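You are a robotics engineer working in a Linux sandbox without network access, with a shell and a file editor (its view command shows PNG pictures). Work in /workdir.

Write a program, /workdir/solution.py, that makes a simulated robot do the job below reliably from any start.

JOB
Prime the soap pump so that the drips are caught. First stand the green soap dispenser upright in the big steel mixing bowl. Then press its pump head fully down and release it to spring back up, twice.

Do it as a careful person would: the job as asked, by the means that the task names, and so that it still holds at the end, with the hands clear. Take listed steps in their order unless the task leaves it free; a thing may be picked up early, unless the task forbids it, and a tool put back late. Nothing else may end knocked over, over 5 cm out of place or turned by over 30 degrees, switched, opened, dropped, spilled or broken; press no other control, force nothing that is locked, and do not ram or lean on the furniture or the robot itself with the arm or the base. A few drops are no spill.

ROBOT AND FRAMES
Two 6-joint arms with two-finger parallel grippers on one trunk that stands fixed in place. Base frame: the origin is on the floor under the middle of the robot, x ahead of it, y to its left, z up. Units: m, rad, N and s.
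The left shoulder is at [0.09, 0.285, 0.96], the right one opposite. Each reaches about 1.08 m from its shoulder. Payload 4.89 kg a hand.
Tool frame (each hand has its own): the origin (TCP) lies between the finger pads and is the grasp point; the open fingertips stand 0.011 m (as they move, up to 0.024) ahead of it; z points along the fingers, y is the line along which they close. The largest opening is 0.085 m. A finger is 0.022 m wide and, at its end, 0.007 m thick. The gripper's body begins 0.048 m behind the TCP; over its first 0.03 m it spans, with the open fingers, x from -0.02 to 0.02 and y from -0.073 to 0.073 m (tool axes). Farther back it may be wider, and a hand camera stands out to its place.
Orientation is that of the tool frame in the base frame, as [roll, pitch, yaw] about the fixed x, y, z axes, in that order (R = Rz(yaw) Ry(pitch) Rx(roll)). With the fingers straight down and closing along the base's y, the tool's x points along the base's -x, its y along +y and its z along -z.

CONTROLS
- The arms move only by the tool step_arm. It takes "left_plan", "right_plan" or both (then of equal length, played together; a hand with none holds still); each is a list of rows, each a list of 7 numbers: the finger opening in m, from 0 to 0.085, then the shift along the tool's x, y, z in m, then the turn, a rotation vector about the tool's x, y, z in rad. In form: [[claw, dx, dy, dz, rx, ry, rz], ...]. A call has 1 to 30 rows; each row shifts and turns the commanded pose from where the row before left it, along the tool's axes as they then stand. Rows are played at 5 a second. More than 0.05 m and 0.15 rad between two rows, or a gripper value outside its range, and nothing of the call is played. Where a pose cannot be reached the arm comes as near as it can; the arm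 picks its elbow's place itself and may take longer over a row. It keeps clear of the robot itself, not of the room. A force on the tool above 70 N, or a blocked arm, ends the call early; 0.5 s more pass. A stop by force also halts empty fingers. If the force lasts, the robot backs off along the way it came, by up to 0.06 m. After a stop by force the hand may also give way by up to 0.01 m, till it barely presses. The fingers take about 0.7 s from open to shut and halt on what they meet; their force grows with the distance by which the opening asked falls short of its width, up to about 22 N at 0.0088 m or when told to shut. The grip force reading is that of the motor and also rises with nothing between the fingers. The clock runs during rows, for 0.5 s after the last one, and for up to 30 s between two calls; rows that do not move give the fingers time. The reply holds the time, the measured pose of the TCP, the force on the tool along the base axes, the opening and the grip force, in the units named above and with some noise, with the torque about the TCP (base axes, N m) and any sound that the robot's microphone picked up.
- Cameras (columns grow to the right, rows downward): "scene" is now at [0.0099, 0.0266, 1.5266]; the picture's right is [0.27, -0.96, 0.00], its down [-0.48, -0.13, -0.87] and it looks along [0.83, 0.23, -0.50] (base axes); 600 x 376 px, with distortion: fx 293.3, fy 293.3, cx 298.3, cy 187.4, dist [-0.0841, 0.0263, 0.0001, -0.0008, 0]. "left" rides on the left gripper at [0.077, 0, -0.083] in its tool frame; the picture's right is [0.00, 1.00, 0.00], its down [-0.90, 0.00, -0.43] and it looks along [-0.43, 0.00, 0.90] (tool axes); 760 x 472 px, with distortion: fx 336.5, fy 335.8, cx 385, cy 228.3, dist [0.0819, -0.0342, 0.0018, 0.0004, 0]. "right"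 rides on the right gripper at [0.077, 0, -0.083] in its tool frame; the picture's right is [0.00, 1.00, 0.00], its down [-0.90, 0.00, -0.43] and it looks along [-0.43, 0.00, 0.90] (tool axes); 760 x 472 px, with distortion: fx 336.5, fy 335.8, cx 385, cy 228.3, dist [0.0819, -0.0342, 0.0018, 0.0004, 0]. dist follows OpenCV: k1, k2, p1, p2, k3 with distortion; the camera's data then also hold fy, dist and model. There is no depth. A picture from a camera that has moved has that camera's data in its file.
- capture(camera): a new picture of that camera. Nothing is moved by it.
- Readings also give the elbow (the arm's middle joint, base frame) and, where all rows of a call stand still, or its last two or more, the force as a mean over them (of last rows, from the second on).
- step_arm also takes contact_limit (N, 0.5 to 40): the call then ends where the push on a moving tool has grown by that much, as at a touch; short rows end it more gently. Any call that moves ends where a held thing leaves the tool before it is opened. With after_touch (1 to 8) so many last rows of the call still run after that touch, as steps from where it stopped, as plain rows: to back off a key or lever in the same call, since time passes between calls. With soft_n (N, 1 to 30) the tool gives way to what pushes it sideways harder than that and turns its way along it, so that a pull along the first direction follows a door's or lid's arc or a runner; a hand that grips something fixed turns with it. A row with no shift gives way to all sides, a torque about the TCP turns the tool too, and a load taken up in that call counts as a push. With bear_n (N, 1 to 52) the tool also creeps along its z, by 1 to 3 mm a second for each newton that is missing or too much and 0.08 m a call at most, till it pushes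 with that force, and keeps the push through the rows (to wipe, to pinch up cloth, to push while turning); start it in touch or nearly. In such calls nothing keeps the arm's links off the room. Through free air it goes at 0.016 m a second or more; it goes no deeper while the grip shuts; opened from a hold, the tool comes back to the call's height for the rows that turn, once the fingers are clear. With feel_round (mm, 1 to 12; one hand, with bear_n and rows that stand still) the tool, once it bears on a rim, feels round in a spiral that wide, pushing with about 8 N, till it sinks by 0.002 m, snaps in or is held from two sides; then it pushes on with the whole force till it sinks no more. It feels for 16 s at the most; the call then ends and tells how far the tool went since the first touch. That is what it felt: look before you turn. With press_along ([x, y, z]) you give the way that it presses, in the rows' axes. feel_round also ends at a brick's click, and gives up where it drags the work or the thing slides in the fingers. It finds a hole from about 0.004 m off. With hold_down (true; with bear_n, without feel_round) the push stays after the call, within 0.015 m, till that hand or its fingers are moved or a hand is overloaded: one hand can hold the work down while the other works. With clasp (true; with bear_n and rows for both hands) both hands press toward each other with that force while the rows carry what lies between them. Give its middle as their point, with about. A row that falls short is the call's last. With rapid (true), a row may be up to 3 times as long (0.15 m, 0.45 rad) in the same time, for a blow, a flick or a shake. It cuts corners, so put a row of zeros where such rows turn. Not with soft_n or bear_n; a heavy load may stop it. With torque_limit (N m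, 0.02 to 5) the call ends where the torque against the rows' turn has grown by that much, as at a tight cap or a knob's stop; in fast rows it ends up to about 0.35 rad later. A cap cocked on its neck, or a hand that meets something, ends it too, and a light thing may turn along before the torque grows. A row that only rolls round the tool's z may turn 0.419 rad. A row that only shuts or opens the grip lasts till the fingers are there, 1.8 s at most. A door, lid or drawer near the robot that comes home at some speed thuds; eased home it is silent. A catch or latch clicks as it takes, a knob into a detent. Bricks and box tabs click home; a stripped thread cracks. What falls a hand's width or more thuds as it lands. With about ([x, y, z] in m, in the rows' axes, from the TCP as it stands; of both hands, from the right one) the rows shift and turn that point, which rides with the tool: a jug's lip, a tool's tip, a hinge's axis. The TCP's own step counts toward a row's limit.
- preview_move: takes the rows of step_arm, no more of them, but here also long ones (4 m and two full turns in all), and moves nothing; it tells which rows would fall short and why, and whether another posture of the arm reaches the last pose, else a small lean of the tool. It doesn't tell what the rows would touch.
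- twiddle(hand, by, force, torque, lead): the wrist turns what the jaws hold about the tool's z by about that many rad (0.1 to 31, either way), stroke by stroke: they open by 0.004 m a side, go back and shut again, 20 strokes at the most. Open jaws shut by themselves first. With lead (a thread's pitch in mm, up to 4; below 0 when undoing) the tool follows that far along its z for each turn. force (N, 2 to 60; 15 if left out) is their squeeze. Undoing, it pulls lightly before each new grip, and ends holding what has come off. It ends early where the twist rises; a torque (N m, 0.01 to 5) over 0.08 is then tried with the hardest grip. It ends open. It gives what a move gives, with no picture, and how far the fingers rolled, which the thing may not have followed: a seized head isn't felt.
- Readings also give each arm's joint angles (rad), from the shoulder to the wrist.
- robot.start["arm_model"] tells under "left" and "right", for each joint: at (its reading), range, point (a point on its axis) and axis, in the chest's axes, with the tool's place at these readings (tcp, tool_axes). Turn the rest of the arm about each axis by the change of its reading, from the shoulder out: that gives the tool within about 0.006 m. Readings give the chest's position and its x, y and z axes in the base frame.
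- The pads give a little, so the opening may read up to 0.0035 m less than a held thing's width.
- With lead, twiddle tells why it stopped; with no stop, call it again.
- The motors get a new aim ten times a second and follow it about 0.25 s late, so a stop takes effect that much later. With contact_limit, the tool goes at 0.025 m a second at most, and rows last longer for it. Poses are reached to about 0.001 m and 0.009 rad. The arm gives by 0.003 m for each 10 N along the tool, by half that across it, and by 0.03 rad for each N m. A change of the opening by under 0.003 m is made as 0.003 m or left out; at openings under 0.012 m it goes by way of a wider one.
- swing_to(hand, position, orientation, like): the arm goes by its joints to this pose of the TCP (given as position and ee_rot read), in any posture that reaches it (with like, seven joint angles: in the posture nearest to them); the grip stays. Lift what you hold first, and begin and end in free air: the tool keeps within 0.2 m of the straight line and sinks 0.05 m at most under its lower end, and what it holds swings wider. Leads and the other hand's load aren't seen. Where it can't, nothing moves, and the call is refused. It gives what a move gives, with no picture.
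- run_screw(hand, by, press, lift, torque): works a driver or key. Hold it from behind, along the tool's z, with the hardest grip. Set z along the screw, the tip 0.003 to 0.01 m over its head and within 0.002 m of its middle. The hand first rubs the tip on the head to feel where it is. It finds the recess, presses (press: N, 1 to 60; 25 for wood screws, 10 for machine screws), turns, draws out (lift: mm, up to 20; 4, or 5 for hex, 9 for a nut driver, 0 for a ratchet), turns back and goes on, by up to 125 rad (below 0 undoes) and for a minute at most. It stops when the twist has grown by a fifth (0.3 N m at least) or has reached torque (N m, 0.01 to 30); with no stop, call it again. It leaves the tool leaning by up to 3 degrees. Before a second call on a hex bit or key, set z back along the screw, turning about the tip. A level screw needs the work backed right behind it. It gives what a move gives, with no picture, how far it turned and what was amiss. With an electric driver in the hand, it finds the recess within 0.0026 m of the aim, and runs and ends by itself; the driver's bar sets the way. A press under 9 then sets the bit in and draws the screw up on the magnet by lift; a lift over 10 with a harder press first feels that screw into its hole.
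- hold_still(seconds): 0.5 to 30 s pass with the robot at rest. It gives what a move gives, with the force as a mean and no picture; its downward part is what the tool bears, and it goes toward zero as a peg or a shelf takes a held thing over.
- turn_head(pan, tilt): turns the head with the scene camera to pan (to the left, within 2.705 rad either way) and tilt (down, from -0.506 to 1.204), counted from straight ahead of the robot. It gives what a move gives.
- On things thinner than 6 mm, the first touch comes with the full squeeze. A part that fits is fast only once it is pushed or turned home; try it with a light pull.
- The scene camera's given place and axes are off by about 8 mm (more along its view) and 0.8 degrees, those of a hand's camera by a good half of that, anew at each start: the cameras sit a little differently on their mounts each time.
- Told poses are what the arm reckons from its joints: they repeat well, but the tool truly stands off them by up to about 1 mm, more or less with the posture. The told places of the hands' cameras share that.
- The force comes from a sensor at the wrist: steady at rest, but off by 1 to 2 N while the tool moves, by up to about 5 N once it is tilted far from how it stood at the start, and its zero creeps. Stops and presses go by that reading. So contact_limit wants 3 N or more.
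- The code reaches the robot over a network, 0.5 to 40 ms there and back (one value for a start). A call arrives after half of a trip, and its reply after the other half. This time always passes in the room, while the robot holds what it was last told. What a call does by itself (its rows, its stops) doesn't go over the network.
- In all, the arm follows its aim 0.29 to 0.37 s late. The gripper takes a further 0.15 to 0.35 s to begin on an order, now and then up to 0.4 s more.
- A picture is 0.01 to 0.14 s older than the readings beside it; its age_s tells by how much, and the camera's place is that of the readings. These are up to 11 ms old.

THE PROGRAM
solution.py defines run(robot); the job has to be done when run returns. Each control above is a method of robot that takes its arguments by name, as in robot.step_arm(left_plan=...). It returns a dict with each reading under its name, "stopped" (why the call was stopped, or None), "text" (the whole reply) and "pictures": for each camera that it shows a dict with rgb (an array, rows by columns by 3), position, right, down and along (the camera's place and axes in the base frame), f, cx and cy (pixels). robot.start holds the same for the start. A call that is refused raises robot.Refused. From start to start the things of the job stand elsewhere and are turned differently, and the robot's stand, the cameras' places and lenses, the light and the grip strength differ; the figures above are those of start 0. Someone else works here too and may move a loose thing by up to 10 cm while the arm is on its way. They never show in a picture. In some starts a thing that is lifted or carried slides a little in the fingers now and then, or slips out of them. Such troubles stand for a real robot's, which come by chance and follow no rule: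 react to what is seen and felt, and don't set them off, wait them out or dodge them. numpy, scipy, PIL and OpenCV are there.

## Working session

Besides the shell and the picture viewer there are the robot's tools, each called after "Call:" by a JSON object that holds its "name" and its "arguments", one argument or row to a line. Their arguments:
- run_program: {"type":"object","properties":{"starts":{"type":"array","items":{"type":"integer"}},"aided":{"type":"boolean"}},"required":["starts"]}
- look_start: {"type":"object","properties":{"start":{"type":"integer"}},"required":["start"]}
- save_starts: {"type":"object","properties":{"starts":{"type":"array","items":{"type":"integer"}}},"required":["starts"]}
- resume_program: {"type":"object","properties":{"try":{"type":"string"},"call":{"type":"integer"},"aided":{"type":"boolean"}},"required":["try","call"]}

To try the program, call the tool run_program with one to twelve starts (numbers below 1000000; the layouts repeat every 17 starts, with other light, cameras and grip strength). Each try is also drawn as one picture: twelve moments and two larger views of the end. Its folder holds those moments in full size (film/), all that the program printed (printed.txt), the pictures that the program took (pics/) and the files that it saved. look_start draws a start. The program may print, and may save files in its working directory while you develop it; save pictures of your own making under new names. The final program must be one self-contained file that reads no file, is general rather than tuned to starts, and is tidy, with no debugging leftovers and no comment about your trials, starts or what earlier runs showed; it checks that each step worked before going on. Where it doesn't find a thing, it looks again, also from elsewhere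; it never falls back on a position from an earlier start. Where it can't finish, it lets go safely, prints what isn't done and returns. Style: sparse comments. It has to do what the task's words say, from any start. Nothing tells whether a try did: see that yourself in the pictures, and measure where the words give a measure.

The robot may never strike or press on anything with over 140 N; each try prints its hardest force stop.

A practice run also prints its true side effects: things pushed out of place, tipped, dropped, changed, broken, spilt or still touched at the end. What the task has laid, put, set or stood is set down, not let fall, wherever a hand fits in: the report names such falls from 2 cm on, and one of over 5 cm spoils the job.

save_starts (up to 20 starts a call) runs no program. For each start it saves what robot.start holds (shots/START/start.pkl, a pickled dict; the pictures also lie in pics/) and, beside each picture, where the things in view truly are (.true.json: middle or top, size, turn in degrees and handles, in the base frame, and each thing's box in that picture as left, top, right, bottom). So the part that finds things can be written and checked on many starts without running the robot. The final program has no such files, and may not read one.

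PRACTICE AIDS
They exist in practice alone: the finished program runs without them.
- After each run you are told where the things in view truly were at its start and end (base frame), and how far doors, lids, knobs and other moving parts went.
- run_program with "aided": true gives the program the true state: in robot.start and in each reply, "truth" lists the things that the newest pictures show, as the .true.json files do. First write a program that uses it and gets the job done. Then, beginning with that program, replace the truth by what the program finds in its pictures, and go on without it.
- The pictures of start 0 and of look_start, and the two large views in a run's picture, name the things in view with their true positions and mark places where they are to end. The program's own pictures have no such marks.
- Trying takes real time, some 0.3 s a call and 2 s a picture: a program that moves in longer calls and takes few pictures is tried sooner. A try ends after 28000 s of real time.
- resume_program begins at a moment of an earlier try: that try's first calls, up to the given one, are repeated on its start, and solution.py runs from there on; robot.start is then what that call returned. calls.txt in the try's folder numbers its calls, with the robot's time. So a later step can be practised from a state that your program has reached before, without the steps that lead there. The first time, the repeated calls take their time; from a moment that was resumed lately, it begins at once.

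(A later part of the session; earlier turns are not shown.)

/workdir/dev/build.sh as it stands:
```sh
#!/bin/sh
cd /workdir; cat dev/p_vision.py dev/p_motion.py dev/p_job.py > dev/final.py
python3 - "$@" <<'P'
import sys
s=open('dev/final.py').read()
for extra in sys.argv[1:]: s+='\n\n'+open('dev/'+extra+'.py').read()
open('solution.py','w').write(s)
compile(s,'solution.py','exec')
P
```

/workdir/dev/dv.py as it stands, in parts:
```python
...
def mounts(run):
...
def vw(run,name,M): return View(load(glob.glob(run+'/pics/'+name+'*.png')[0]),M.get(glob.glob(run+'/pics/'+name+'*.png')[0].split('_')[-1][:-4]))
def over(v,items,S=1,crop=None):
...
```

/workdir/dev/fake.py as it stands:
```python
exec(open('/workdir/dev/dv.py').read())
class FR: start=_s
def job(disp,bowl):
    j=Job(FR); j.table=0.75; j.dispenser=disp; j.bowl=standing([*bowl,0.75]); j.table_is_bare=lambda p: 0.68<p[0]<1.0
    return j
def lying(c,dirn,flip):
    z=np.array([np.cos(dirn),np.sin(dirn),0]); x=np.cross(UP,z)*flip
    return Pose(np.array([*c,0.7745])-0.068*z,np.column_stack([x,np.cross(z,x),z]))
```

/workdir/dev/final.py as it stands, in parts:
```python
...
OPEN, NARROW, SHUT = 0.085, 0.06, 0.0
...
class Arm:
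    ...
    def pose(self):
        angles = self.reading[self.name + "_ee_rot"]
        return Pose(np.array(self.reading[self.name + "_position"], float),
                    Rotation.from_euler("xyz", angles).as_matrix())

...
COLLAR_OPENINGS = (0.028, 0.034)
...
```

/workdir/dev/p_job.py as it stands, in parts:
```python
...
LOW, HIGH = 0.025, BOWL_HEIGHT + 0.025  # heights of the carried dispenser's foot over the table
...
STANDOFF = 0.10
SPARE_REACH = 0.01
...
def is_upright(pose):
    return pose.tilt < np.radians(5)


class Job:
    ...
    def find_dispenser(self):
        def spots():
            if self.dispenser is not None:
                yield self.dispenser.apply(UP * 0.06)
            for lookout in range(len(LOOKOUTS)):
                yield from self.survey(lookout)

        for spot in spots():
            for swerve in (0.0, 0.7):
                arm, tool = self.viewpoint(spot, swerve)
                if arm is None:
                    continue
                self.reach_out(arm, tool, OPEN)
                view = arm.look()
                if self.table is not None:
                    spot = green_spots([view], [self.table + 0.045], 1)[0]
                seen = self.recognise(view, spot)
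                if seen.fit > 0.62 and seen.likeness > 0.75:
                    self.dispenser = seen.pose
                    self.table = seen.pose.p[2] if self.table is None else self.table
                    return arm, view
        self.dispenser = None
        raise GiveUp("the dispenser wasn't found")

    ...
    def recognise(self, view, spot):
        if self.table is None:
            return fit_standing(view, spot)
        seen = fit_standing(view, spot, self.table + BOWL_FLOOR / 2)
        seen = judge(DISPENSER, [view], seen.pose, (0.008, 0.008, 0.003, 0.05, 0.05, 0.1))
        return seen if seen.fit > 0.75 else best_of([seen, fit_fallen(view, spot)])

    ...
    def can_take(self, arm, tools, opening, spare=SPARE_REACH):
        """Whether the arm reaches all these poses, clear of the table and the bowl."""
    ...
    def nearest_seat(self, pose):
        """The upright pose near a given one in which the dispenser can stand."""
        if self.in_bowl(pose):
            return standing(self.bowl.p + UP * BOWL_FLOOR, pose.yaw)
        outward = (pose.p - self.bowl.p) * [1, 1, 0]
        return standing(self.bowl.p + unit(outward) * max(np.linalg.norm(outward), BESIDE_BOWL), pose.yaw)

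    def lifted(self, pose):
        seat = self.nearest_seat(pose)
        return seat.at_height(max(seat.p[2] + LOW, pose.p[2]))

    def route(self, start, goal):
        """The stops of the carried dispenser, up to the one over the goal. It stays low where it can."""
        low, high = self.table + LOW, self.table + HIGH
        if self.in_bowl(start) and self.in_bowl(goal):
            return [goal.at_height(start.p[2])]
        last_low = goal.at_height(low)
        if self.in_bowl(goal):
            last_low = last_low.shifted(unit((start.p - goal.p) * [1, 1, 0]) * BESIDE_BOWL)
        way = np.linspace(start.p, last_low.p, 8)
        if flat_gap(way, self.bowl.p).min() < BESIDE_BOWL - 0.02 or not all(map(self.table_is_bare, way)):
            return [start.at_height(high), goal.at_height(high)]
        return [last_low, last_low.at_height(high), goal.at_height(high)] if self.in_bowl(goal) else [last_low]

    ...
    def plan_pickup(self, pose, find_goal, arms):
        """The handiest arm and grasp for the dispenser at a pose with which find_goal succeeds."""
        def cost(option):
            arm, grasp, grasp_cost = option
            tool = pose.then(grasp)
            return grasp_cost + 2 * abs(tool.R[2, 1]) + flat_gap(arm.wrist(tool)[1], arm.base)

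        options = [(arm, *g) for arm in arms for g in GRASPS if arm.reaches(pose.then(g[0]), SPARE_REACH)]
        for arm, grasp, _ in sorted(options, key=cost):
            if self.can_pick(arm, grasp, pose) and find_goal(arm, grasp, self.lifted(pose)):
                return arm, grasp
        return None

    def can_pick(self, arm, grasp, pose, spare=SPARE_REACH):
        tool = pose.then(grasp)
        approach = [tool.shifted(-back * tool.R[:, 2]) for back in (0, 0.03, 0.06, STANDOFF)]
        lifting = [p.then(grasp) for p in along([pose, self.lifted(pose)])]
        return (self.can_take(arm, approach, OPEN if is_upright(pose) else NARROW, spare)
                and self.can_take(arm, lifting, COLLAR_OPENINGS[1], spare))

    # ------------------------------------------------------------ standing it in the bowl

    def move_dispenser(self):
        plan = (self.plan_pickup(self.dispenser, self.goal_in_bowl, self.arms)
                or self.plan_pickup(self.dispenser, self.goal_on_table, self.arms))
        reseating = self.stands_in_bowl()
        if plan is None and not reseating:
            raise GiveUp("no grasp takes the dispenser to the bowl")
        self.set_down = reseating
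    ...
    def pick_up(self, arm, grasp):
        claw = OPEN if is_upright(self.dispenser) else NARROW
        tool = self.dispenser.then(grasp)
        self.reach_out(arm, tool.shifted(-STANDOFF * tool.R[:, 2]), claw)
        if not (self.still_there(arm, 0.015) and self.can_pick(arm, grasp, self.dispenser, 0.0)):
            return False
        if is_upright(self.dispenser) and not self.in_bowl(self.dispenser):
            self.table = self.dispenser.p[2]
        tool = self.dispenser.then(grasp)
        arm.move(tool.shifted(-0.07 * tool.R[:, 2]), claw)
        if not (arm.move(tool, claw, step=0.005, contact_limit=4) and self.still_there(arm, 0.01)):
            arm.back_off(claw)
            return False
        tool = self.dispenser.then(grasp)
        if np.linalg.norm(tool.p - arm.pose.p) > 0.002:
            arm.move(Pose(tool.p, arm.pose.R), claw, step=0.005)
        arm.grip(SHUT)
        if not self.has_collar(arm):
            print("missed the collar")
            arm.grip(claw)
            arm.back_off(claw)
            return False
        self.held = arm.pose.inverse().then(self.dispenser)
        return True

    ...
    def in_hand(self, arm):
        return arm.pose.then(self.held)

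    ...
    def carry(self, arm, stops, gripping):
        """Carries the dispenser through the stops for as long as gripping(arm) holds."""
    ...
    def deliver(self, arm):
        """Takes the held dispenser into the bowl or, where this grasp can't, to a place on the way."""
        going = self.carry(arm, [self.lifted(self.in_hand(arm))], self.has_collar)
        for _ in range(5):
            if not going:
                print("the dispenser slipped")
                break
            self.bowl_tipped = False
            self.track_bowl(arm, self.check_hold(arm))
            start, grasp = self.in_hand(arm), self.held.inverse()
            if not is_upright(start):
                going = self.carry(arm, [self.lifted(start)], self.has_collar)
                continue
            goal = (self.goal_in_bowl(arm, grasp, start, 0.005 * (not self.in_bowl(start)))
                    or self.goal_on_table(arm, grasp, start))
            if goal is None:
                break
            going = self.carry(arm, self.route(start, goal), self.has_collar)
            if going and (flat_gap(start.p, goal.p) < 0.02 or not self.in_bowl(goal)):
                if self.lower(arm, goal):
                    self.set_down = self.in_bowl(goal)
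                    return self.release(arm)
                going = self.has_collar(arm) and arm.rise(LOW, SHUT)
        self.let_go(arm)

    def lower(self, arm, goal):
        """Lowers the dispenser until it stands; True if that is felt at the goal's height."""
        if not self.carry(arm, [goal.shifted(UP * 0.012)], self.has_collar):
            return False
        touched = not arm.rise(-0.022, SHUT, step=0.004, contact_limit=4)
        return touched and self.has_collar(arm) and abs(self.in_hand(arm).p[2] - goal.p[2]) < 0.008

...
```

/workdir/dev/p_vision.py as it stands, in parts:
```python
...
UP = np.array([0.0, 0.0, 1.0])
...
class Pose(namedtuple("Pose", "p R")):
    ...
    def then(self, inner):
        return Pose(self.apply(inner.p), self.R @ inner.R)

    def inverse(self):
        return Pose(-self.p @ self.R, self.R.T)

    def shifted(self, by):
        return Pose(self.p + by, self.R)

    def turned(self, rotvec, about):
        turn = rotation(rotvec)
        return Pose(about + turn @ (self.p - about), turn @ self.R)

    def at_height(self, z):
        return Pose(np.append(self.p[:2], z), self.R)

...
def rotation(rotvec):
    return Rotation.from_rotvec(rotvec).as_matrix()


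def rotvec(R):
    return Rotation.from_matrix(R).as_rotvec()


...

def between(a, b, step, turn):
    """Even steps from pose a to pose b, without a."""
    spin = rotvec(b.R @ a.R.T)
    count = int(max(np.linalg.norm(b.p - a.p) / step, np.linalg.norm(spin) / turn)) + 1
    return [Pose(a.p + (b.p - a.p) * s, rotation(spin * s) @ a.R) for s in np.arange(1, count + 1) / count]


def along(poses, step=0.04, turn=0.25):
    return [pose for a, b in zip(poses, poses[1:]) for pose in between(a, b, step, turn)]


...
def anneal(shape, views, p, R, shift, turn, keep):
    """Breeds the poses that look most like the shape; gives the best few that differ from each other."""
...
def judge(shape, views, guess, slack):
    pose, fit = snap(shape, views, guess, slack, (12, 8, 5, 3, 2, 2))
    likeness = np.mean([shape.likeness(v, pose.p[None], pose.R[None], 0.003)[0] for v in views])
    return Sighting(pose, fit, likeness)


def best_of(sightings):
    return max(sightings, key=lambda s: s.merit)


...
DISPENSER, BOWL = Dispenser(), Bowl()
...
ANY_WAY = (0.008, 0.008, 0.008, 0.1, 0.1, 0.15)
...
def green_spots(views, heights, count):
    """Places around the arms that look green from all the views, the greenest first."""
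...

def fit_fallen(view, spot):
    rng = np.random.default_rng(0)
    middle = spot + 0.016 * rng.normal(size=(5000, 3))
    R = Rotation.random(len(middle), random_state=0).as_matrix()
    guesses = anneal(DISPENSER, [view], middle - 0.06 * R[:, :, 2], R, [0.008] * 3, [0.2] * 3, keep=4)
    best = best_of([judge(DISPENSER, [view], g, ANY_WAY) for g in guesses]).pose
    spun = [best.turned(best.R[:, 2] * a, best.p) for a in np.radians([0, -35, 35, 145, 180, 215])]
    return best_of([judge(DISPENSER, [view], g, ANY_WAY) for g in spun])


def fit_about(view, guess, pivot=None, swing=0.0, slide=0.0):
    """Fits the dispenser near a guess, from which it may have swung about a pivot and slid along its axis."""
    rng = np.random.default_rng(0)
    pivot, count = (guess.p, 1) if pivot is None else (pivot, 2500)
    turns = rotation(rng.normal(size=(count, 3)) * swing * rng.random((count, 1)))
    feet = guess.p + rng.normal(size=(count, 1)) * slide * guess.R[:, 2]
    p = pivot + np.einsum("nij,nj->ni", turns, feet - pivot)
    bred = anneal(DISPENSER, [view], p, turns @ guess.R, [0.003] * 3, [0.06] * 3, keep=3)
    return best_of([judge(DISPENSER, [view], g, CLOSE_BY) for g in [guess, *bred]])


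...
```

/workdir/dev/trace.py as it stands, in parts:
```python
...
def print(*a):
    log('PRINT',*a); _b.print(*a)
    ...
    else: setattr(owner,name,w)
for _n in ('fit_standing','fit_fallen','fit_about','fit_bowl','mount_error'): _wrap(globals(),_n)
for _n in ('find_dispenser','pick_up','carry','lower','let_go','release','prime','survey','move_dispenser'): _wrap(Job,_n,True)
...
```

```bash
cd /workdir; python3 - <<'E'
s=open('dev/p_vision.py').read()
a=s.index("def fit_fallen"); b=s.index("def fit_about")
s=s[:a]+'''def fit_lying(view, spot, table):
    rng = np.random.default_rng(0)
    middle = np.append(spot[:2], table + 0.0245) + 0.02 * rng.normal(size=(2000, 3)) * [1, 1, 0]
    R = rotation(rng.uniform(-np.pi, np.pi, (len(middle), 1)) * UP) @ rotation([np.pi / 2, 0, 0])
    guesses = anneal(DISPENSER, [view], middle - 0.06 * R[:, :, 2], R, [0.008, 0.008, 0], UP * 0.2, keep=2)
    guesses += [g.turned(g.R[:, 2] * np.pi, g.p) for g in guesses]
    return best_of([judge(DISPENSER, [view], g, ANY_WAY) for g in guesses])


def fit_leaning(view, spot):
    rng = np.random.default_rng(0)
    R = Rotation.random(9000, random_state=0).as_matrix()
    R = R[R[:, 2, 2] > -0.2]
    middle = spot + 0.016 * rng.normal(size=(len(R), 3))
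    guesses = anneal(DISPENSER, [view], middle - 0.06 * R[:, :, 2], R, [0.008] * 3, [0.2] * 3, keep=4)
    best = best_of([judge(DISPENSER, [view], g, ANY_WAY) for g in guesses]).pose
    spun = [best.turned(best.R[:, 2] * a, best.p) for a in np.radians([0, -35, 35, 145, 180, 215])]
    return best_of([judge(DISPENSER, [view], g, ANY_WAY) for g in spun])


'''+s[b:]
open('dev/p_vision.py','w').write(s)
s=open('dev/p_job.py').read()
s=s.replace("best_of([seen, fit_fallen(view, spot)])","best_of([seen, fit_lying(view, spot, self.table), fit_leaning(view, spot)])")
s=s.replace("        return seen if seen.fit > 0.75 else best_of(","        if seen.fit > 0.75:\n            return seen\n        return best_of(")
a=s.index("    def lifted"); b=s.index("    def route")
s=s[:a]+'''    def plan_lift(self, arm, grasp, pose, spare=SPARE_REACH):
        """The stops by which the dispenser comes to hang upright; one that has fallen may be swung round halfway."""
        seat = self.nearest_seat(pose)
        top = seat.at_height(max(seat.p[2] + LOW, pose.p[2]))
        halfway = blend(pose, top, 0.5)
        for turn in [0] if is_upright(pose) else sorted(np.radians(np.arange(-175, 176, 25)), key=abs):
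            stops = [halfway, *(p.turned(UP * turn, p.p) for p in (halfway, top))] if turn else [top]
            if self.can_take(arm, [p.then(grasp) for p in along([pose, *stops])], COLLAR_OPENINGS[1], spare):
                return stops
        return None

'''+s[b:]
s=s.replace('''            if self.can_pick(arm, grasp, pose) and find_goal(arm, grasp, self.lifted(pose)):
                return arm, grasp
''','''            lift = self.can_approach(arm, grasp, pose) and self.plan_lift(arm, grasp, pose)
            if lift and find_goal(arm, grasp, lift[-1]):
                return arm, grasp
''')
a=s.index("    def can_pick"); b=s.index("    # ------------------------------------------------------------ standing it")
s=s[:a]+'''    def can_approach(self, arm, grasp, pose, spare=SPARE_REACH):
        tool = pose.then(grasp)
        approach = [tool.shifted(-back * tool.R[:, 2]) for back in (0, 0.03, 0.06, STANDOFF)]
        return self.can_take(arm, approach, OPEN if is_upright(pose) else NARROW, spare)

'''+s[b:]
s=s.replace("self.can_pick(arm, grasp, self.dispenser, 0.0)","self.can_approach(arm, grasp, self.dispenser, 0.0)")
s=s.replace("going = self.carry(arm, [self.lifted(self.in_hand(arm))], self.has_collar)","going = self.lift(arm)")
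s=s.replace("going = self.carry(arm, [self.lifted(start)], self.has_collar)","going = self.lift(arm)")
s=s.replace('''    def lower(self''','''    def lift(self, arm):
        stops = self.plan_lift(arm, self.held.inverse(), self.in_hand(arm), 0.0)
        return stops is not None and self.carry(arm, stops, self.has_collar)

    def lower(self''')
s=s.replace("if seen.fit > 0.62 and seen.likeness > 0.75:","if seen.fit > 0.66 and seen.likeness > 0.75:")
open('dev/p_job.py','w').write(s)
s=open('dev/p_vision.py').read()
a=s.index("def between"); b=s.index("def along")
s=s[:a]+'''def blend(a, b, share):
    return Pose(a.p + (b.p - a.p) * share, rotation(rotvec(b.R @ a.R.T) * share) @ a.R)


def between(a, b, step, turn):
    """Even steps from pose a to pose b, without a."""
    count = int(max(np.linalg.norm(b.p - a.p) / step, np.linalg.norm(rotvec(b.R @ a.R.T)) / turn)) + 1
    return [blend(a, b, (i + 1) / count) for i in range(count)]


'''+s[b:]
open('dev/p_vision.py','w').write(s)
s=open('dev/trace.py').read()
s=s.replace("'fit_fallen',","'fit_lying','fit_leaning',")
open('dev/trace.py','w').write(s)
E
dev/build.sh trace x_m x_drop
python3 - <<'E'
exec(open('/workdir/dev/fake.py').read())
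import time
T=[]
for st in (0,1,4,6,9):
    run='runs/014_start%d'%st; M=mounts(run)
    fs=sorted(glob.glob(run+'/pics/*.png'))[-3:]
    for f in fs:
        v=vw(run,os.path.basename(f)[:3],M)
        if v.eye[2]>1.2: continue
        sp=green_spots([v],[0.795],1)[0]; a=fit_lying(v,sp,0.75); b=fit_leaning(v,sp)
        print(st,f[-13:],'lying %.2f %.2f t%.0f'%(*a[1:],np.degrees(a.pose.tilt)),'leaning %.2f %.2f t%.0f'%(*b[1:],np.degrees(b.pose.tilt)))
        if a.fit>0.5: T.append(over(v,[(DISPENSER,a.pose),(DISPENSER,b.pose)],1,(300,300)))
Image.fromarray(np.hstack(T)).save('m.png')
for c,bowl in (((0.816,-0.262),(0.832,0.287)),((0.85,0.05),(0.954,0.262)),((0.93,-0.15),(0.854,0.288)),((0.80,0.08),(0.83,0.29)),((0.98,0.1),(0.85,0.29))):
    out=''
    for d in range(0,360,30):
        for flip in (1,-1):
            P=lying(c,np.radians(d),flip); j=job(P,bowl); t=time.time()
            pl=j.plan_pickup(P,j.goal_in_bowl,j.arms); k=pl and pl[0].name[0]
            if not pl: pl=j.plan_pickup(P,j.goal_on_table,j.arms); k=pl and pl[0].name[0].upper()
            out+=(k or '-')+('*' if time.time()-t>3 else '')
        out+=' '
    print(c,out)
E
```

```text
0 /032_left.png lying 0.97 1.26 t90 leaning 0.96 1.27 t90
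0 /034_left.png lying 0.96 1.89 t90 leaning 0.96 1.89 t90
1 034_right.png lying 0.92 1.60 t91 leaning 0.89 1.62 t91
4 034_right.png lying 0.92 1.74 t90 leaning 0.92 1.75 t90
6 032_right.png lying 0.74 1.39 t87 leaning 0.73 1.51 t89
9 /043_left.png lying 0.36 1.47 t86 leaning 0.34 1.21 t86
9 /055_left.png lying 0.94 2.03 t90 leaning 0.93 2.03 t90
(0.816, -0.262) -- -- RR RR RR RR rr RR RR RR RR RR 
(0.85, 0.05) -- -- -- LL RR -- -- -- ll -- RR -- 
(0.93, -0.15) -- -- -- -- -- -- -- -- -- -- -- -- 
(0.8, 0.08) -- -- -- -- -- ll ll ll ll R- RR -- 
(0.98, 0.1) -- -- -- -- -- -- -- -- -- -- -- -- 
```

View /workdir/m.png

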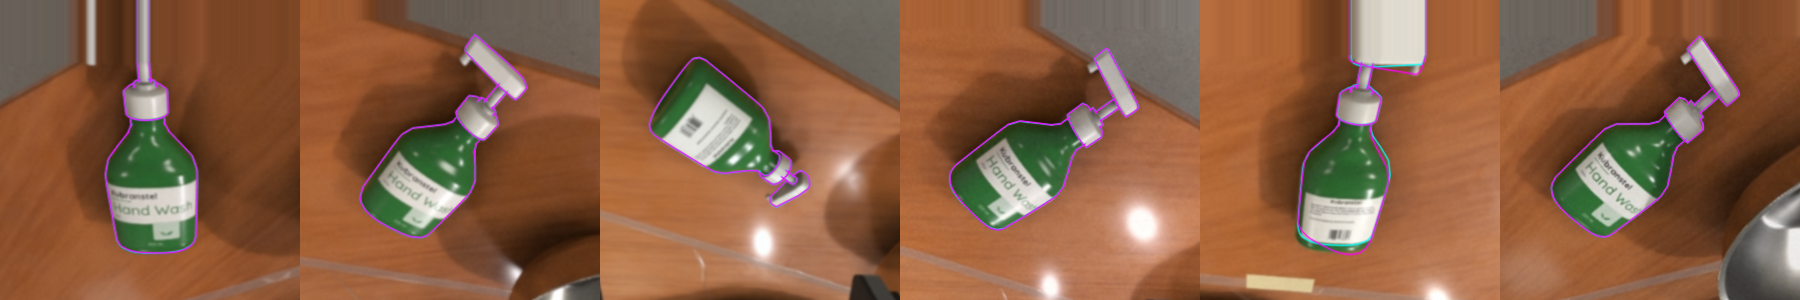

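```bash
cd /workdir; ls dev; wc -l dev/p_*.py; cat dev/build.sh; cat dev/p_vision.py
```

```text
aided1.py
base.py
build.sh
cal.pkl
cal.py
col.py
collect.py
dv.py
ev1.py
ev2.py
ev3.py
ev4.py
ev5.py
fake.py
final.py
fing.py
kin.py
meas.py
meas2.py
mont.py
p_job.py
p_motion.py
p_vision.py
padfit.py
shape.py
shapefit.py
sumlog.py
t.py
trace.py
util.py
x_drop.py
x_fric.py
x_m.py
  447 dev/p_job.py
  147 dev/p_motion.py
  478 dev/p_vision.py
 1072 total
#!/bin/sh
cd /workdir; cat dev/p_vision.py dev/p_motion.py dev/p_job.py > dev/final.py
python3 - "$@" <<'P'
import sys
s=open('dev/final.py').read()
for extra in sys.argv[1:]: s+='\n\n'+open('dev/'+extra+'.py').read()
open('solution.py','w').write(s)
compile(s,'solution.py','exec')
P
from collections import namedtuple

import cv2
import numpy as np
from scipy.spatial.transform import Rotation

UP = np.array([0.0, 0.0, 1.0])


# ---------------------------------------------------------------- geometry

class Pose(namedtuple("Pose", "p R")):
    def apply(self, points):
        return np.asarray(points) @ self.R.T + self.p

    def local(self, points):
        return (np.asarray(points) - self.p) @ self.R

    def then(self, inner):
        return Pose(self.apply(inner.p), self.R @ inner.R)

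    def inverse(self):
        return Pose(-self.p @ self.R, self.R.T)

    def shifted(self, by):
        return Pose(self.p + by, self.R)

    def turned(self, rotvec, about):
        turn = rotation(rotvec)
        return Pose(about + turn @ (self.p - about), turn @ self.R)

    def at_height(self, z):
        return Pose(np.append(self.p[:2], z), self.R)

    @property
    def tilt(self):
        return np.arccos(np.clip(self.R[2, 2], -1, 1))

    @property
    def yaw(self):
        return np.arctan2(self.R[1, 0] - self.R[0, 1], self.R[0, 0] + self.R[1, 1])


def rotation(rotvec):
    return Rotation.from_rotvec(rotvec).as_matrix()


def rotvec(R):
    return Rotation.from_matrix(R).as_rotvec()


def standing(p, yaw=0.0):
    return Pose(np.array(p, float), rotation(UP * yaw))


def blend(a, b, share):
    return Pose(a.p + (b.p - a.p) * share, rotation(rotvec(b.R @ a.R.T) * share) @ a.R)


def between(a, b, step, turn):
    """Even steps from pose a to pose b, without a."""
    count = int(max(np.linalg.norm(b.p - a.p) / step, np.linalg.norm(rotvec(b.R @ a.R.T)) / turn)) + 1
    return [blend(a, b, (i + 1) / count) for i in range(count)]


def along(poses, step=0.04, turn=0.25):
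    return [pose for a, b in zip(poses, poses[1:]) for pose in between(a, b, step, turn)]


def flat_gap(a, b):
    return np.linalg.norm(a[..., :2] - b[..., :2], axis=-1)


def unit(v):
    return v / (np.linalg.norm(v, axis=-1, keepdims=True) + 1e-12)


def ramp(v, zero, one):
    return np.clip((v - zero) / (one - zero), 0, 1)


def ring(a, b, z, power=2.0, count=48):
    t = np.linspace(0, 2 * np.pi, count, endpoint=False)
    c, s = np.cos(t), np.sin(t)
    r = (abs(c) ** power + abs(s) ** power) ** (-1 / power)
    return np.column_stack([a * r * c, b * r * s, np.full(count, z)])


# ---------------------------------------------------------------- shapes

class Shell:
    """A closed surface through a stack of rings."""

    def __init__(self, rings):
        ends = [np.tile(r.mean(0), (len(r), 1)) for r in (rings[0], rings[-1])]
        self.grid = g = np.array([ends[0], *rings, ends[1]])
        self.next = n = np.roll(g, -1, 1)
        cross = np.cross(n[1:] - g[:-1], g[1:] - n[:-1])
        self.normals = unit(cross)
        self.areas = np.linalg.norm(cross, axis=-1) / 2
        self.middles = (g[1:] + g[:-1] + n[1:] + n[:-1]) / 4

    def scatter(self, count):
        share = np.cumsum(self.areas) / self.areas.sum()
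        k = np.searchsorted(share, (np.arange(count) + np.arange(count) * 0.618 % 1) / count)
        return self.middles.reshape(-1, 3)[k], self.normals.reshape(-1, 3)[k]

    def outline(self, eye):
        front = ((eye - self.middles) * self.normals).sum(-1) > 0
        rising = front != np.roll(front, 1, 1)
        level = front[1:] != front[:-1]
        return (np.vstack([self.grid[:-1][rising], self.grid[1:-1][level]]),
                np.vstack([self.grid[1:][rising], self.next[1:-1][level]]))


# The dispenser's frame: origin under its foot, z up its axis, x along the nozzle.
BODY_PROFILE = np.array([  # height, half length, half width, squareness
    [0.000, 0.0344, 0.0207, 2.7], [0.003, 0.0377, 0.0225, 2.7], [0.008, 0.0390, 0.0245, 2.7],
    [0.030, 0.0390, 0.0255, 2.7], [0.060, 0.0389, 0.0249, 2.7], [0.072, 0.0385, 0.0243, 2.7],
    [0.082, 0.0350, 0.0226, 2.5], [0.092, 0.0264, 0.0186, 2.2], [0.102, 0.0168, 0.0149, 2.1],
    [0.109, 0.0128, 0.0128, 2.0], [0.118, 0.0128, 0.0128, 2.0]])
CAP_PROFILE = np.array([  # height, radius
    [0.1176, 0.0156], [0.1245, 0.0156], [0.1314, 0.0156], [0.1338, 0.0122], [0.1339, 0.0079],
    [0.1366, 0.0079], [0.1367, 0.0040], [0.1445, 0.0040], [0.1530, 0.0040]])
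HEAD_PROFILE = np.array([  # along the nozzle, half width, bottom, top
    [-0.0107, 0.0081, 0.1536, 0.1645], [-0.0079, 0.0110, 0.1533, 0.1653], [0.0058, 0.0112, 0.1530, 0.1654],
    [0.0372, 0.0054, 0.1542, 0.1647]])
LABEL_HEIGHTS = (0.011, 0.072)
BOWL_PROFILE = np.array([  # radius, height
    [0.0, 0.003], [0.045, 0.003], [0.070, 0.020], [0.088, 0.048], [0.099, 0.078], [0.103, 0.103], [0.110, 0.103]])
BOWL_RADIUS, BOWL_HEIGHT, BOWL_FLOOR = 0.110, 0.105, 0.004


def resample(profile, step):
    knots = profile[:, 0]
    at = np.unique(np.concatenate([np.linspace(a, b, int(np.ceil((b - a) / step)) + 1)
                                   for a, b in zip(knots, knots[1:])]))
    return np.column_stack([np.interp(at, knots, column) for column in profile.T])


def head_ring(x, half, bottom, top):
    y, z, _ = ring(half, (top - bottom) / 2, 0, 6.0, 16).T
    return np.column_stack([np.full(len(y), x), y, z + (top + bottom) / 2])


class Dispenser:
    middle, nose = UP * 0.09, 0.04

    def __init__(self):
        self.body = Shell([ring(a, b, z, n) for z, a, b, n in resample(BODY_PROFILE, 0.005)])
        self.cap = Shell([ring(r, r, z, count=24) for z, r in CAP_PROFILE])
        self.head = Shell([head_ring(*row) for row in resample(HEAD_PROFILE, 0.004)])
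        self.shells = (self.body, self.cap, self.head)
        body, cap, head = self.body.scatter(170), self.cap.scatter(40), self.head.scatter(60)
        self.points, self.normals = (np.vstack(v) for v in zip(body, cap, head))
        z = self.points[:, 2]
        self.is_white = np.arange(len(z)) >= len(body[0])
        self.is_label = (z > LABEL_HEIGHTS[0]) & (z < LABEL_HEIGHTS[1]) & (abs(self.points[:, 0]) < 0.037)

    def likeness(self, view, p, R, gap):
        """How well the colours in a view agree with each of many poses."""
        points, normals = self.points @ R.transpose(0, 2, 1) + p[:, None], self.normals @ R.transpose(0, 2, 1)
        facing = (unit(view.eye - points) * normals).sum(-1)
        inner, outer = (sample(view.tints, view.project(points + g * normals)) for g in (-gap, gap))
        green, white, wood = np.moveaxis(inner, -1, 0)
        face = np.where(self.is_white, white - green, np.where(self.is_label, np.maximum(green, 0.7 * white), green))
        step = inner - outer
        edge = np.where(self.is_white, step[..., 1] + 0.5 * abs(step[..., 2]),
                        step[..., 0] + self.is_label * np.maximum(step[..., 1], 0) * 0.5 - 0.5 * step[..., 2])
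        front, grazing = np.maximum(facing, 0), np.maximum(1 - abs(facing) / 0.4, 0)
        return (front * (face - wood)).sum(1) / front.sum(1) + (grazing * edge).sum(1) / grazing.sum(1)

    def outline(self, eye):
        a, b = (np.vstack(ends) for ends in zip(*(s.outline(eye) for s in self.shells)))
        seen = ~self.hidden((a + b) / 2, eye)
        return a[seen], b[seen]

    def hidden(self, points, eye):
        sight = points[:, None] + np.geomspace(0.002, 0.12, 28)[:, None] * unit(eye - points)[:, None]
        x, y, z = np.moveaxis(sight, -1, 0)

        def at(profile, key):
            return [np.interp(key, profile[:, 0], c, left=0, right=0) for c in profile.T[1:]]

        (a, b, n), (r,), (w, low, high) = at(BODY_PROFILE, z), at(CAP_PROFILE, z), at(HEAD_PROFILE, x)
        skin = 0.0008
        body = (a > 0) & (abs(x / (a - skin)) ** n + abs(y / (b - skin)) ** n < 1)
        cap = np.hypot(x, y) < r - skin
        head = (abs(y) < w - skin) & (z > low + skin) & (z < high - skin)
        return (body | cap | head).any(1)


class Bowl:
    middle, nose = UP * BOWL_HEIGHT, 0.0

    def __init__(self):
        self.lip = Shell([ring(BOWL_RADIUS, BOWL_RADIUS, z, count=120) for z in (0.1015, 0.1040)])
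        self.spokes = ring(1, 1, 0, count=24)
        self.wall = resample(BOWL_PROFILE, 0.001)

    def distance(self, points):
        section = np.column_stack([np.hypot(points[:, 0], points[:, 1]), points[:, 2]])
        return np.linalg.norm(section[:, None] - self.wall, axis=-1).min(1)

    def outline(self, eye):
        return self.lip.outline(eye)

    def likeness(self, view, p, R, gap):
        def tints(radius):
            points = (self.spokes * radius + UP * 0.103) @ R.transpose(0, 2, 1) + p[:, None]
            return sample(view.tints, view.project(points))

        outer, inner, deep = tints(BOWL_RADIUS + gap), tints(BOWL_RADIUS - gap), tints(0.06)
        step = inner - outer
        return (np.clip(step[..., 1] - step[..., 2], -1, 1) - inner[..., 2] - deep[..., 2]).mean(1)


class Pads:
    """The edges of the open finger pads that the hand's camera sees against the room."""

    middle = np.array([0.077, 0.0, -0.084])

    def __init__(self, opening):
        y = opening / 2
        lines = [((0.011, y + 0.002, 0.00835), (0.011, y + 0.0055, 0.00835), (0, 0, 1)),
                 ((0.007, y, 0.0117), (-0.005, y, 0.0117), (0, -1, 1)),
                 ((-0.01075, y, 0.004), (-0.011, y, -0.022), (-1, -1, 0)),
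                 ((0.011, y + 0.0064, 0.008), (0.011, y + 0.0064, 0.004), (1, 1, 0))]
        starts = np.vstack([np.linspace(a, b, 11)[:-1] for a, b, _ in lines])
        ends = np.vstack([np.linspace(a, b, 11)[1:] for a, b, _ in lines])
        outward = np.repeat([unit(np.array(n, float)) for _, _, n in lines], 10, 0)
        self.starts, self.ends, self.outward = (np.vstack([v, v * [1, -1, 1]]) for v in (starts, ends, outward))

    def outline(self, eye):
        return self.starts, self.ends


# ---------------------------------------------------------------- pictures

class View:
    def __init__(self, picture, mount=None):
        axes = np.column_stack([picture[k] for k in ("right", "down", "along")])
        self.pose = Pose(np.array(picture["position"], float), Rotation.from_matrix(axes).as_matrix())
        if mount is not None:
            self.pose = self.pose.then(mount)
        self.eye, self.axes = self.pose.p, self.pose.R.T
        self.focal = np.array([picture["f"], picture.get("fy", picture["f"])])
        self.centre = np.array([picture["cx"], picture["cy"]])
        self.dist = np.array(picture.get("dist", np.zeros(5)), float)
        self.rgb = cv2.GaussianBlur(np.asarray(picture["rgb"], np.float32), (0, 0), 0.8)
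        self.root = np.sqrt(self.rgb + 8)
        r, g, b = np.moveaxis(np.log(self.rgb + 12), 2, 0)
        spread = np.maximum(np.maximum(r, g), b) - np.minimum(np.minimum(r, g), b)
        green = ramp(g - np.maximum(r, b), 0.03, 0.45)
        white = ramp(spread, 0.55, 0.25) * ramp((r + g + b) / 3, np.log(45), np.log(150))
        wood = ramp(r - g, 0.15, 0.35) * ramp(r - b, 0.3, 0.6)
        self.tints = np.dstack([green, white, wood]).astype(np.float32)

    def project(self, points):
        x, y, z = np.moveaxis((points - self.eye) @ self.axes.T, -1, 0)
        z = np.maximum(z, 1e-3)
        x, y = x / z, y / z
        k1, k2, p1, p2, k3 = self.dist
        r2 = np.minimum(x * x + y * y, 3.0)
        gain = 1 + r2 * (k1 + r2 * (k2 + r2 * k3))
        u = x * gain + 2 * p1 * x * y + p2 * (r2 + 2 * x * x)
        v = y * gain + 2 * p2 * x * y + p1 * (r2 + 2 * y * y)
        return np.stack([u, v], -1) * self.focal + self.centre

    def inside(self, pixels, margin=0):
        size = np.array(self.rgb.shape[1::-1])
        return ((pixels >= margin) & (pixels <= size - 1 - margin)).all(-1)


def sample(image, pixels):
    pixels = np.clip(pixels, -1e4, 1e4).astype(np.float32)
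    return cv2.remap(image, pixels[..., 0], pixels[..., 1], cv2.INTER_LINEAR)


def mount_error(pictures, tool, opening):
    """How a hand's camera sits off its told pose, from pictures of the open pads; the first is taken at tool."""
    views = [View({**pictures[0], "rgb": picture["rgb"]}) for picture in pictures]
    view, pads = views[0], Pads(opening)
    stack = np.array([v.rgb for v in views])
    backdrop = ramp(stack[..., 0].max(0), 40, 130) + ramp(np.ptp(stack, axis=0).max(-1), 15, 60)
    rng = np.random.default_rng(0)
    shift, spread = np.zeros(3), 0.005
    for gap in (0.002, 0.0015, 0.001, 0.0007, 0.0005, 0.0005):
        tries = shift + spread * rng.normal(size=(600, 1, 3))
        outer, inner = (sample(backdrop, view.project(tool.apply(pads.starts + g * pads.outward + tries)))
                        for g in (gap, -gap))
        shift, spread = tries[np.argsort((inner - outer).mean(1))[:12], 0].mean(0), spread * 0.6
    seen, fit = snap(pads, views, tool.shifted(tool.R @ shift), [0.003] * 3 + [0.005] * 3, (3, 2, 2, 2))
    if fit < 0.5:
        return None
    return view.pose.inverse().then(tool).then(seen.inverse()).then(view.pose)


def snap(shape, views, pose, slack, reaches):
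    """Pulls a shape's outline onto the edges in the views.

    slack is how far the pose may be off, in shift along and turn about the base axes.
    Gives the pose and the share of the outline that fits in the best view."""
    slack, offset = np.array(slack, float), np.zeros(6)
    origin, pivot = pose, pose.apply(shape.middle)

    def placed(x):
        return origin.turned(x[3:] * slack[3:], pivot).shifted(x[:3] * slack[:3])

    for reach in reaches:
        pose = placed(offset)
        matches = [m for m in (match_outline(shape, view, pose, reach) for view in views) if m]
        if not matches:
            return pose, 0.0
        weight = np.concatenate([m.weight for m in matches])
        miss, *nudged = (np.concatenate([m.misses(placed(x)) for m in matches])
                         for x in (offset, *(offset + 0.01 * np.eye(6))))
        slope = (np.array(nudged) - miss).T / 0.01
        step = np.zeros(6)
        for _ in range(5):
            w = 0.05 * weight / (1 + ((miss + slope @ step) / (0.35 * reach)) ** 2)
            step = -np.linalg.solve(slope.T * w @ slope + np.eye(6), slope.T * w @ miss + offset)
        offset += step
    pose = placed(offset)
    return pose, max(m.weight @ (abs(m.misses(pose)) < 1.2) * m.scale for m in matches)


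class Match(namedtuple("Match", "view points edges across weight scale")):
    def misses(self, pose):
        return ((self.view.project(pose.apply(self.points)) - self.edges) * self.across).sum(1)


def match_outline(shape, view, pose, reach):
    a, b = shape.outline(pose.local(view.eye))
    ua, ub = view.project(pose.apply(a)), view.project(pose.apply(b))
    length = np.linalg.norm(ub - ua, axis=1)
    inside = view.inside((ua + ub) / 2, reach + 3)
    keep = inside & (length > 0.05)
    if not keep.any():
        return None
    at, across = (ua + ub)[keep] / 2, unit(ub - ua)[keep, ::-1] * [1, -1]
    miss, strength = nearest_edge(view, at, across, reach)
    return Match(view, (a + b)[keep] / 2, at + miss[:, None] * across, across, length[keep] * strength,
                 ramp(inside.mean(), 0.15, 0.45) / length[keep].sum())


def nearest_edge(view, at, across, reach):
    steps = np.arange(-reach - 1.5, reach + 2, 0.5)
    colours = sample(view.root, at[:, None] + steps[:, None] * across[:, None])
    change = np.linalg.norm(colours[:, 2:] - colours[:, :-2], axis=-1)
    left, middle, right = change[:, :-2], change[:, 1:-1], change[:, 2:]
    steps = steps[2:-2]
    peaks = np.where((middle >= left) & (middle >= right), middle, 0)
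    k = np.arange(len(at)), (peaks * np.exp(-0.5 * (steps / reach) ** 2)).argmax(1)
    fine = 0.25 * (right[k] - left[k]) / np.maximum(2 * middle[k] - left[k] - right[k], 1e-6)
    return steps[k[1]] + np.clip(fine, -0.25, 0.25), ramp(peaks[k], 0.12, 0.5)


def anneal(shape, views, p, R, shift, turn, keep):
    """Breeds the poses that look most like the shape; gives the best few that differ from each other."""
    rng = np.random.default_rng(0)

    def scores(gap):
        return np.concatenate([sum(shape.likeness(v, p[i:i + 500], R[i:i + 500], gap) for v in views)
                               for i in range(0, len(p), 500)]) / len(views)

    def distinct(score, count, apart):
        marks = (np.array([[0, 0, 0], [0, 0, 0.16], [shape.nose, 0, 0.16]]) @ R.transpose(0, 2, 1) + p[:, None])
        chosen, score = [], score.copy()
        while len(chosen) < count and score.max() > -np.inf:
            chosen.append(score.argmax())
            score[np.linalg.norm(marks - marks[chosen[-1]], axis=-1).max(1) < apart] = -np.inf
        return chosen

    for scale, count in ((1.0, 40), (0.7, 24), (0.5, 16), (0.35, 12), (0.25, 8), (0.15, 6)):
        parents = distinct(scores(0.002 + 0.005 * scale), count, 0.015)
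        p, R = np.repeat(p[parents], 30, 0), np.repeat(R[parents], 30, 0)
        noise = rng.normal(size=(len(p), 6)) * np.concatenate([shift, turn]) * scale
        noise[::30] = 0
        middle = p + R @ shape.middle + noise[:, :3]
        R = rotation(noise[:, 3:]) @ R
        p = middle - R @ shape.middle
    return [Pose(p[k], R[k]) for k in distinct(scores(0.002), keep, 0.015)]


class Sighting(namedtuple("Sighting", "pose fit likeness")):
    @property
    def merit(self):
        return self.fit + 0.6 * self.likeness


def judge(shape, views, guess, slack):
    pose, fit = snap(shape, views, guess, slack, (12, 8, 5, 3, 2, 2))
    likeness = np.mean([shape.likeness(v, pose.p[None], pose.R[None], 0.003)[0] for v in views])
    return Sighting(pose, fit, likeness)


def best_of(sightings):
    return max(sightings, key=lambda s: s.merit)


# ---------------------------------------------------------------- finding things

DISPENSER, BOWL = Dispenser(), Bowl()
FLAT = (0.008, 0.008, 0.001, 0.0, 0.0, 0.0)
ON_LEVEL = (0.008, 0.008, 0.001, 0.0, 0.0, 0.15)
UPRIGHT = (0.008, 0.008, 0.008, 0.0, 0.0, 0.15)
ANY_WAY = (0.008, 0.008, 0.008, 0.1, 0.1, 0.15)
CLOSE_BY = (0.004, 0.004, 0.004, 0.1, 0.1, 0.1)


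def workspace(step, heights):
    return np.stack(np.meshgrid(np.arange(0.4, 1.25, step), np.arange(-0.9, 0.9, step), heights), -1)


def green_spots(views, heights, count):
    """Places around the arms that look green from all the views, the greenest first."""
    grid = workspace(0.012, heights)
    grid = grid.reshape(len(grid), -1, 3)
    score = np.zeros(grid.shape[:2])
    for view in views:
        near, far = (sample(cv2.GaussianBlur(view.tints[..., 0], (0, 0), s), view.project(grid)) for s in (9, 4))
        score += np.sqrt(np.where(np.linalg.norm(grid - view.eye, axis=-1) < 0.6, near, far) + 0.01)
    grid, score, spots = grid.reshape(-1, 3), score.ravel(), []
    for _ in range(count):
        spots.append(grid[score.argmax()])
        score[np.linalg.norm(grid - spots[-1], axis=1) < 0.09] = 0
    return spots


def fit_standing(view, spot, level=None):
    rng = np.random.default_rng(0)
    free = np.array([1, 1, level is None])
    foot = np.append(spot[:2], spot[2] - 0.06 if level is None else level)
    p = foot + 0.02 * free * rng.normal(size=(2000, 3))
    R = rotation(rng.uniform(-np.pi, np.pi, (len(p), 1)) * UP)
    guesses = anneal(DISPENSER, [view], p, R, 0.008 * free, UP * 0.3, keep=2)
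    guesses.append(guesses[0].turned(UP * np.pi, guesses[0].p))
    return best_of([judge(DISPENSER, [view], g, UPRIGHT if level is None else ON_LEVEL) for g in guesses])


def fit_lying(view, spot, table):
    rng = np.random.default_rng(0)
    middle = np.append(spot[:2], table + 0.0245) + 0.02 * rng.normal(size=(2000, 3)) * [1, 1, 0]
    R = rotation(rng.uniform(-np.pi, np.pi, (len(middle), 1)) * UP) @ rotation([np.pi / 2, 0, 0])
    guesses = anneal(DISPENSER, [view], middle - 0.06 * R[:, :, 2], R, [0.008, 0.008, 0], UP * 0.2, keep=2)
    guesses += [g.turned(g.R[:, 2] * np.pi, g.p) for g in guesses]
    return best_of([judge(DISPENSER, [view], g, ANY_WAY) for g in guesses])


def fit_leaning(view, spot):
    rng = np.random.default_rng(0)
    R = Rotation.random(9000, random_state=0).as_matrix()
    R = R[R[:, 2, 2] > -0.2]
    middle = spot + 0.016 * rng.normal(size=(len(R), 3))
    guesses = anneal(DISPENSER, [view], middle - 0.06 * R[:, :, 2], R, [0.008] * 3, [0.2] * 3, keep=4)
    best = best_of([judge(DISPENSER, [view], g, ANY_WAY) for g in guesses]).pose
    spun = [best.turned(best.R[:, 2] * a, best.p) for a in np.radians([0, -35, 35, 145, 180, 215])]
    return best_of([judge(DISPENSER, [view], g, ANY_WAY) for g in spun])


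def fit_about(view, guess, pivot=None, swing=0.0, slide=0.0):
    """Fits the dispenser near a guess, from which it may have swung about a pivot and slid along its axis."""
    rng = np.random.default_rng(0)
    pivot, count = (guess.p, 1) if pivot is None else (pivot, 2500)
    turns = rotation(rng.normal(size=(count, 3)) * swing * rng.random((count, 1)))
    feet = guess.p + rng.normal(size=(count, 1)) * slide * guess.R[:, 2]
    p = pivot + np.einsum("nij,nj->ni", turns, feet - pivot)
    bred = anneal(DISPENSER, [view], p, turns @ guess.R, [0.003] * 3, [0.06] * 3, keep=3)
    return best_of([judge(DISPENSER, [view], g, CLOSE_BY) for g in [guess, *bred]])


def fit_bowl(views, table, near=None):
    p = workspace(0.015, [table]).reshape(-1, 3)
    if near is not None:
        p = np.vstack([p[flat_gap(p, near) < 0.17], [*near[:2], table]])
    guesses = anneal(BOWL, views, p, np.tile(np.eye(3), (len(p), 1, 1)), [0.008, 0.008, 0], [0] * 3, keep=3)
    return best_of([judge(BOWL, views, g, FLAT) for g in [*guesses, standing(p[-1])]])
```

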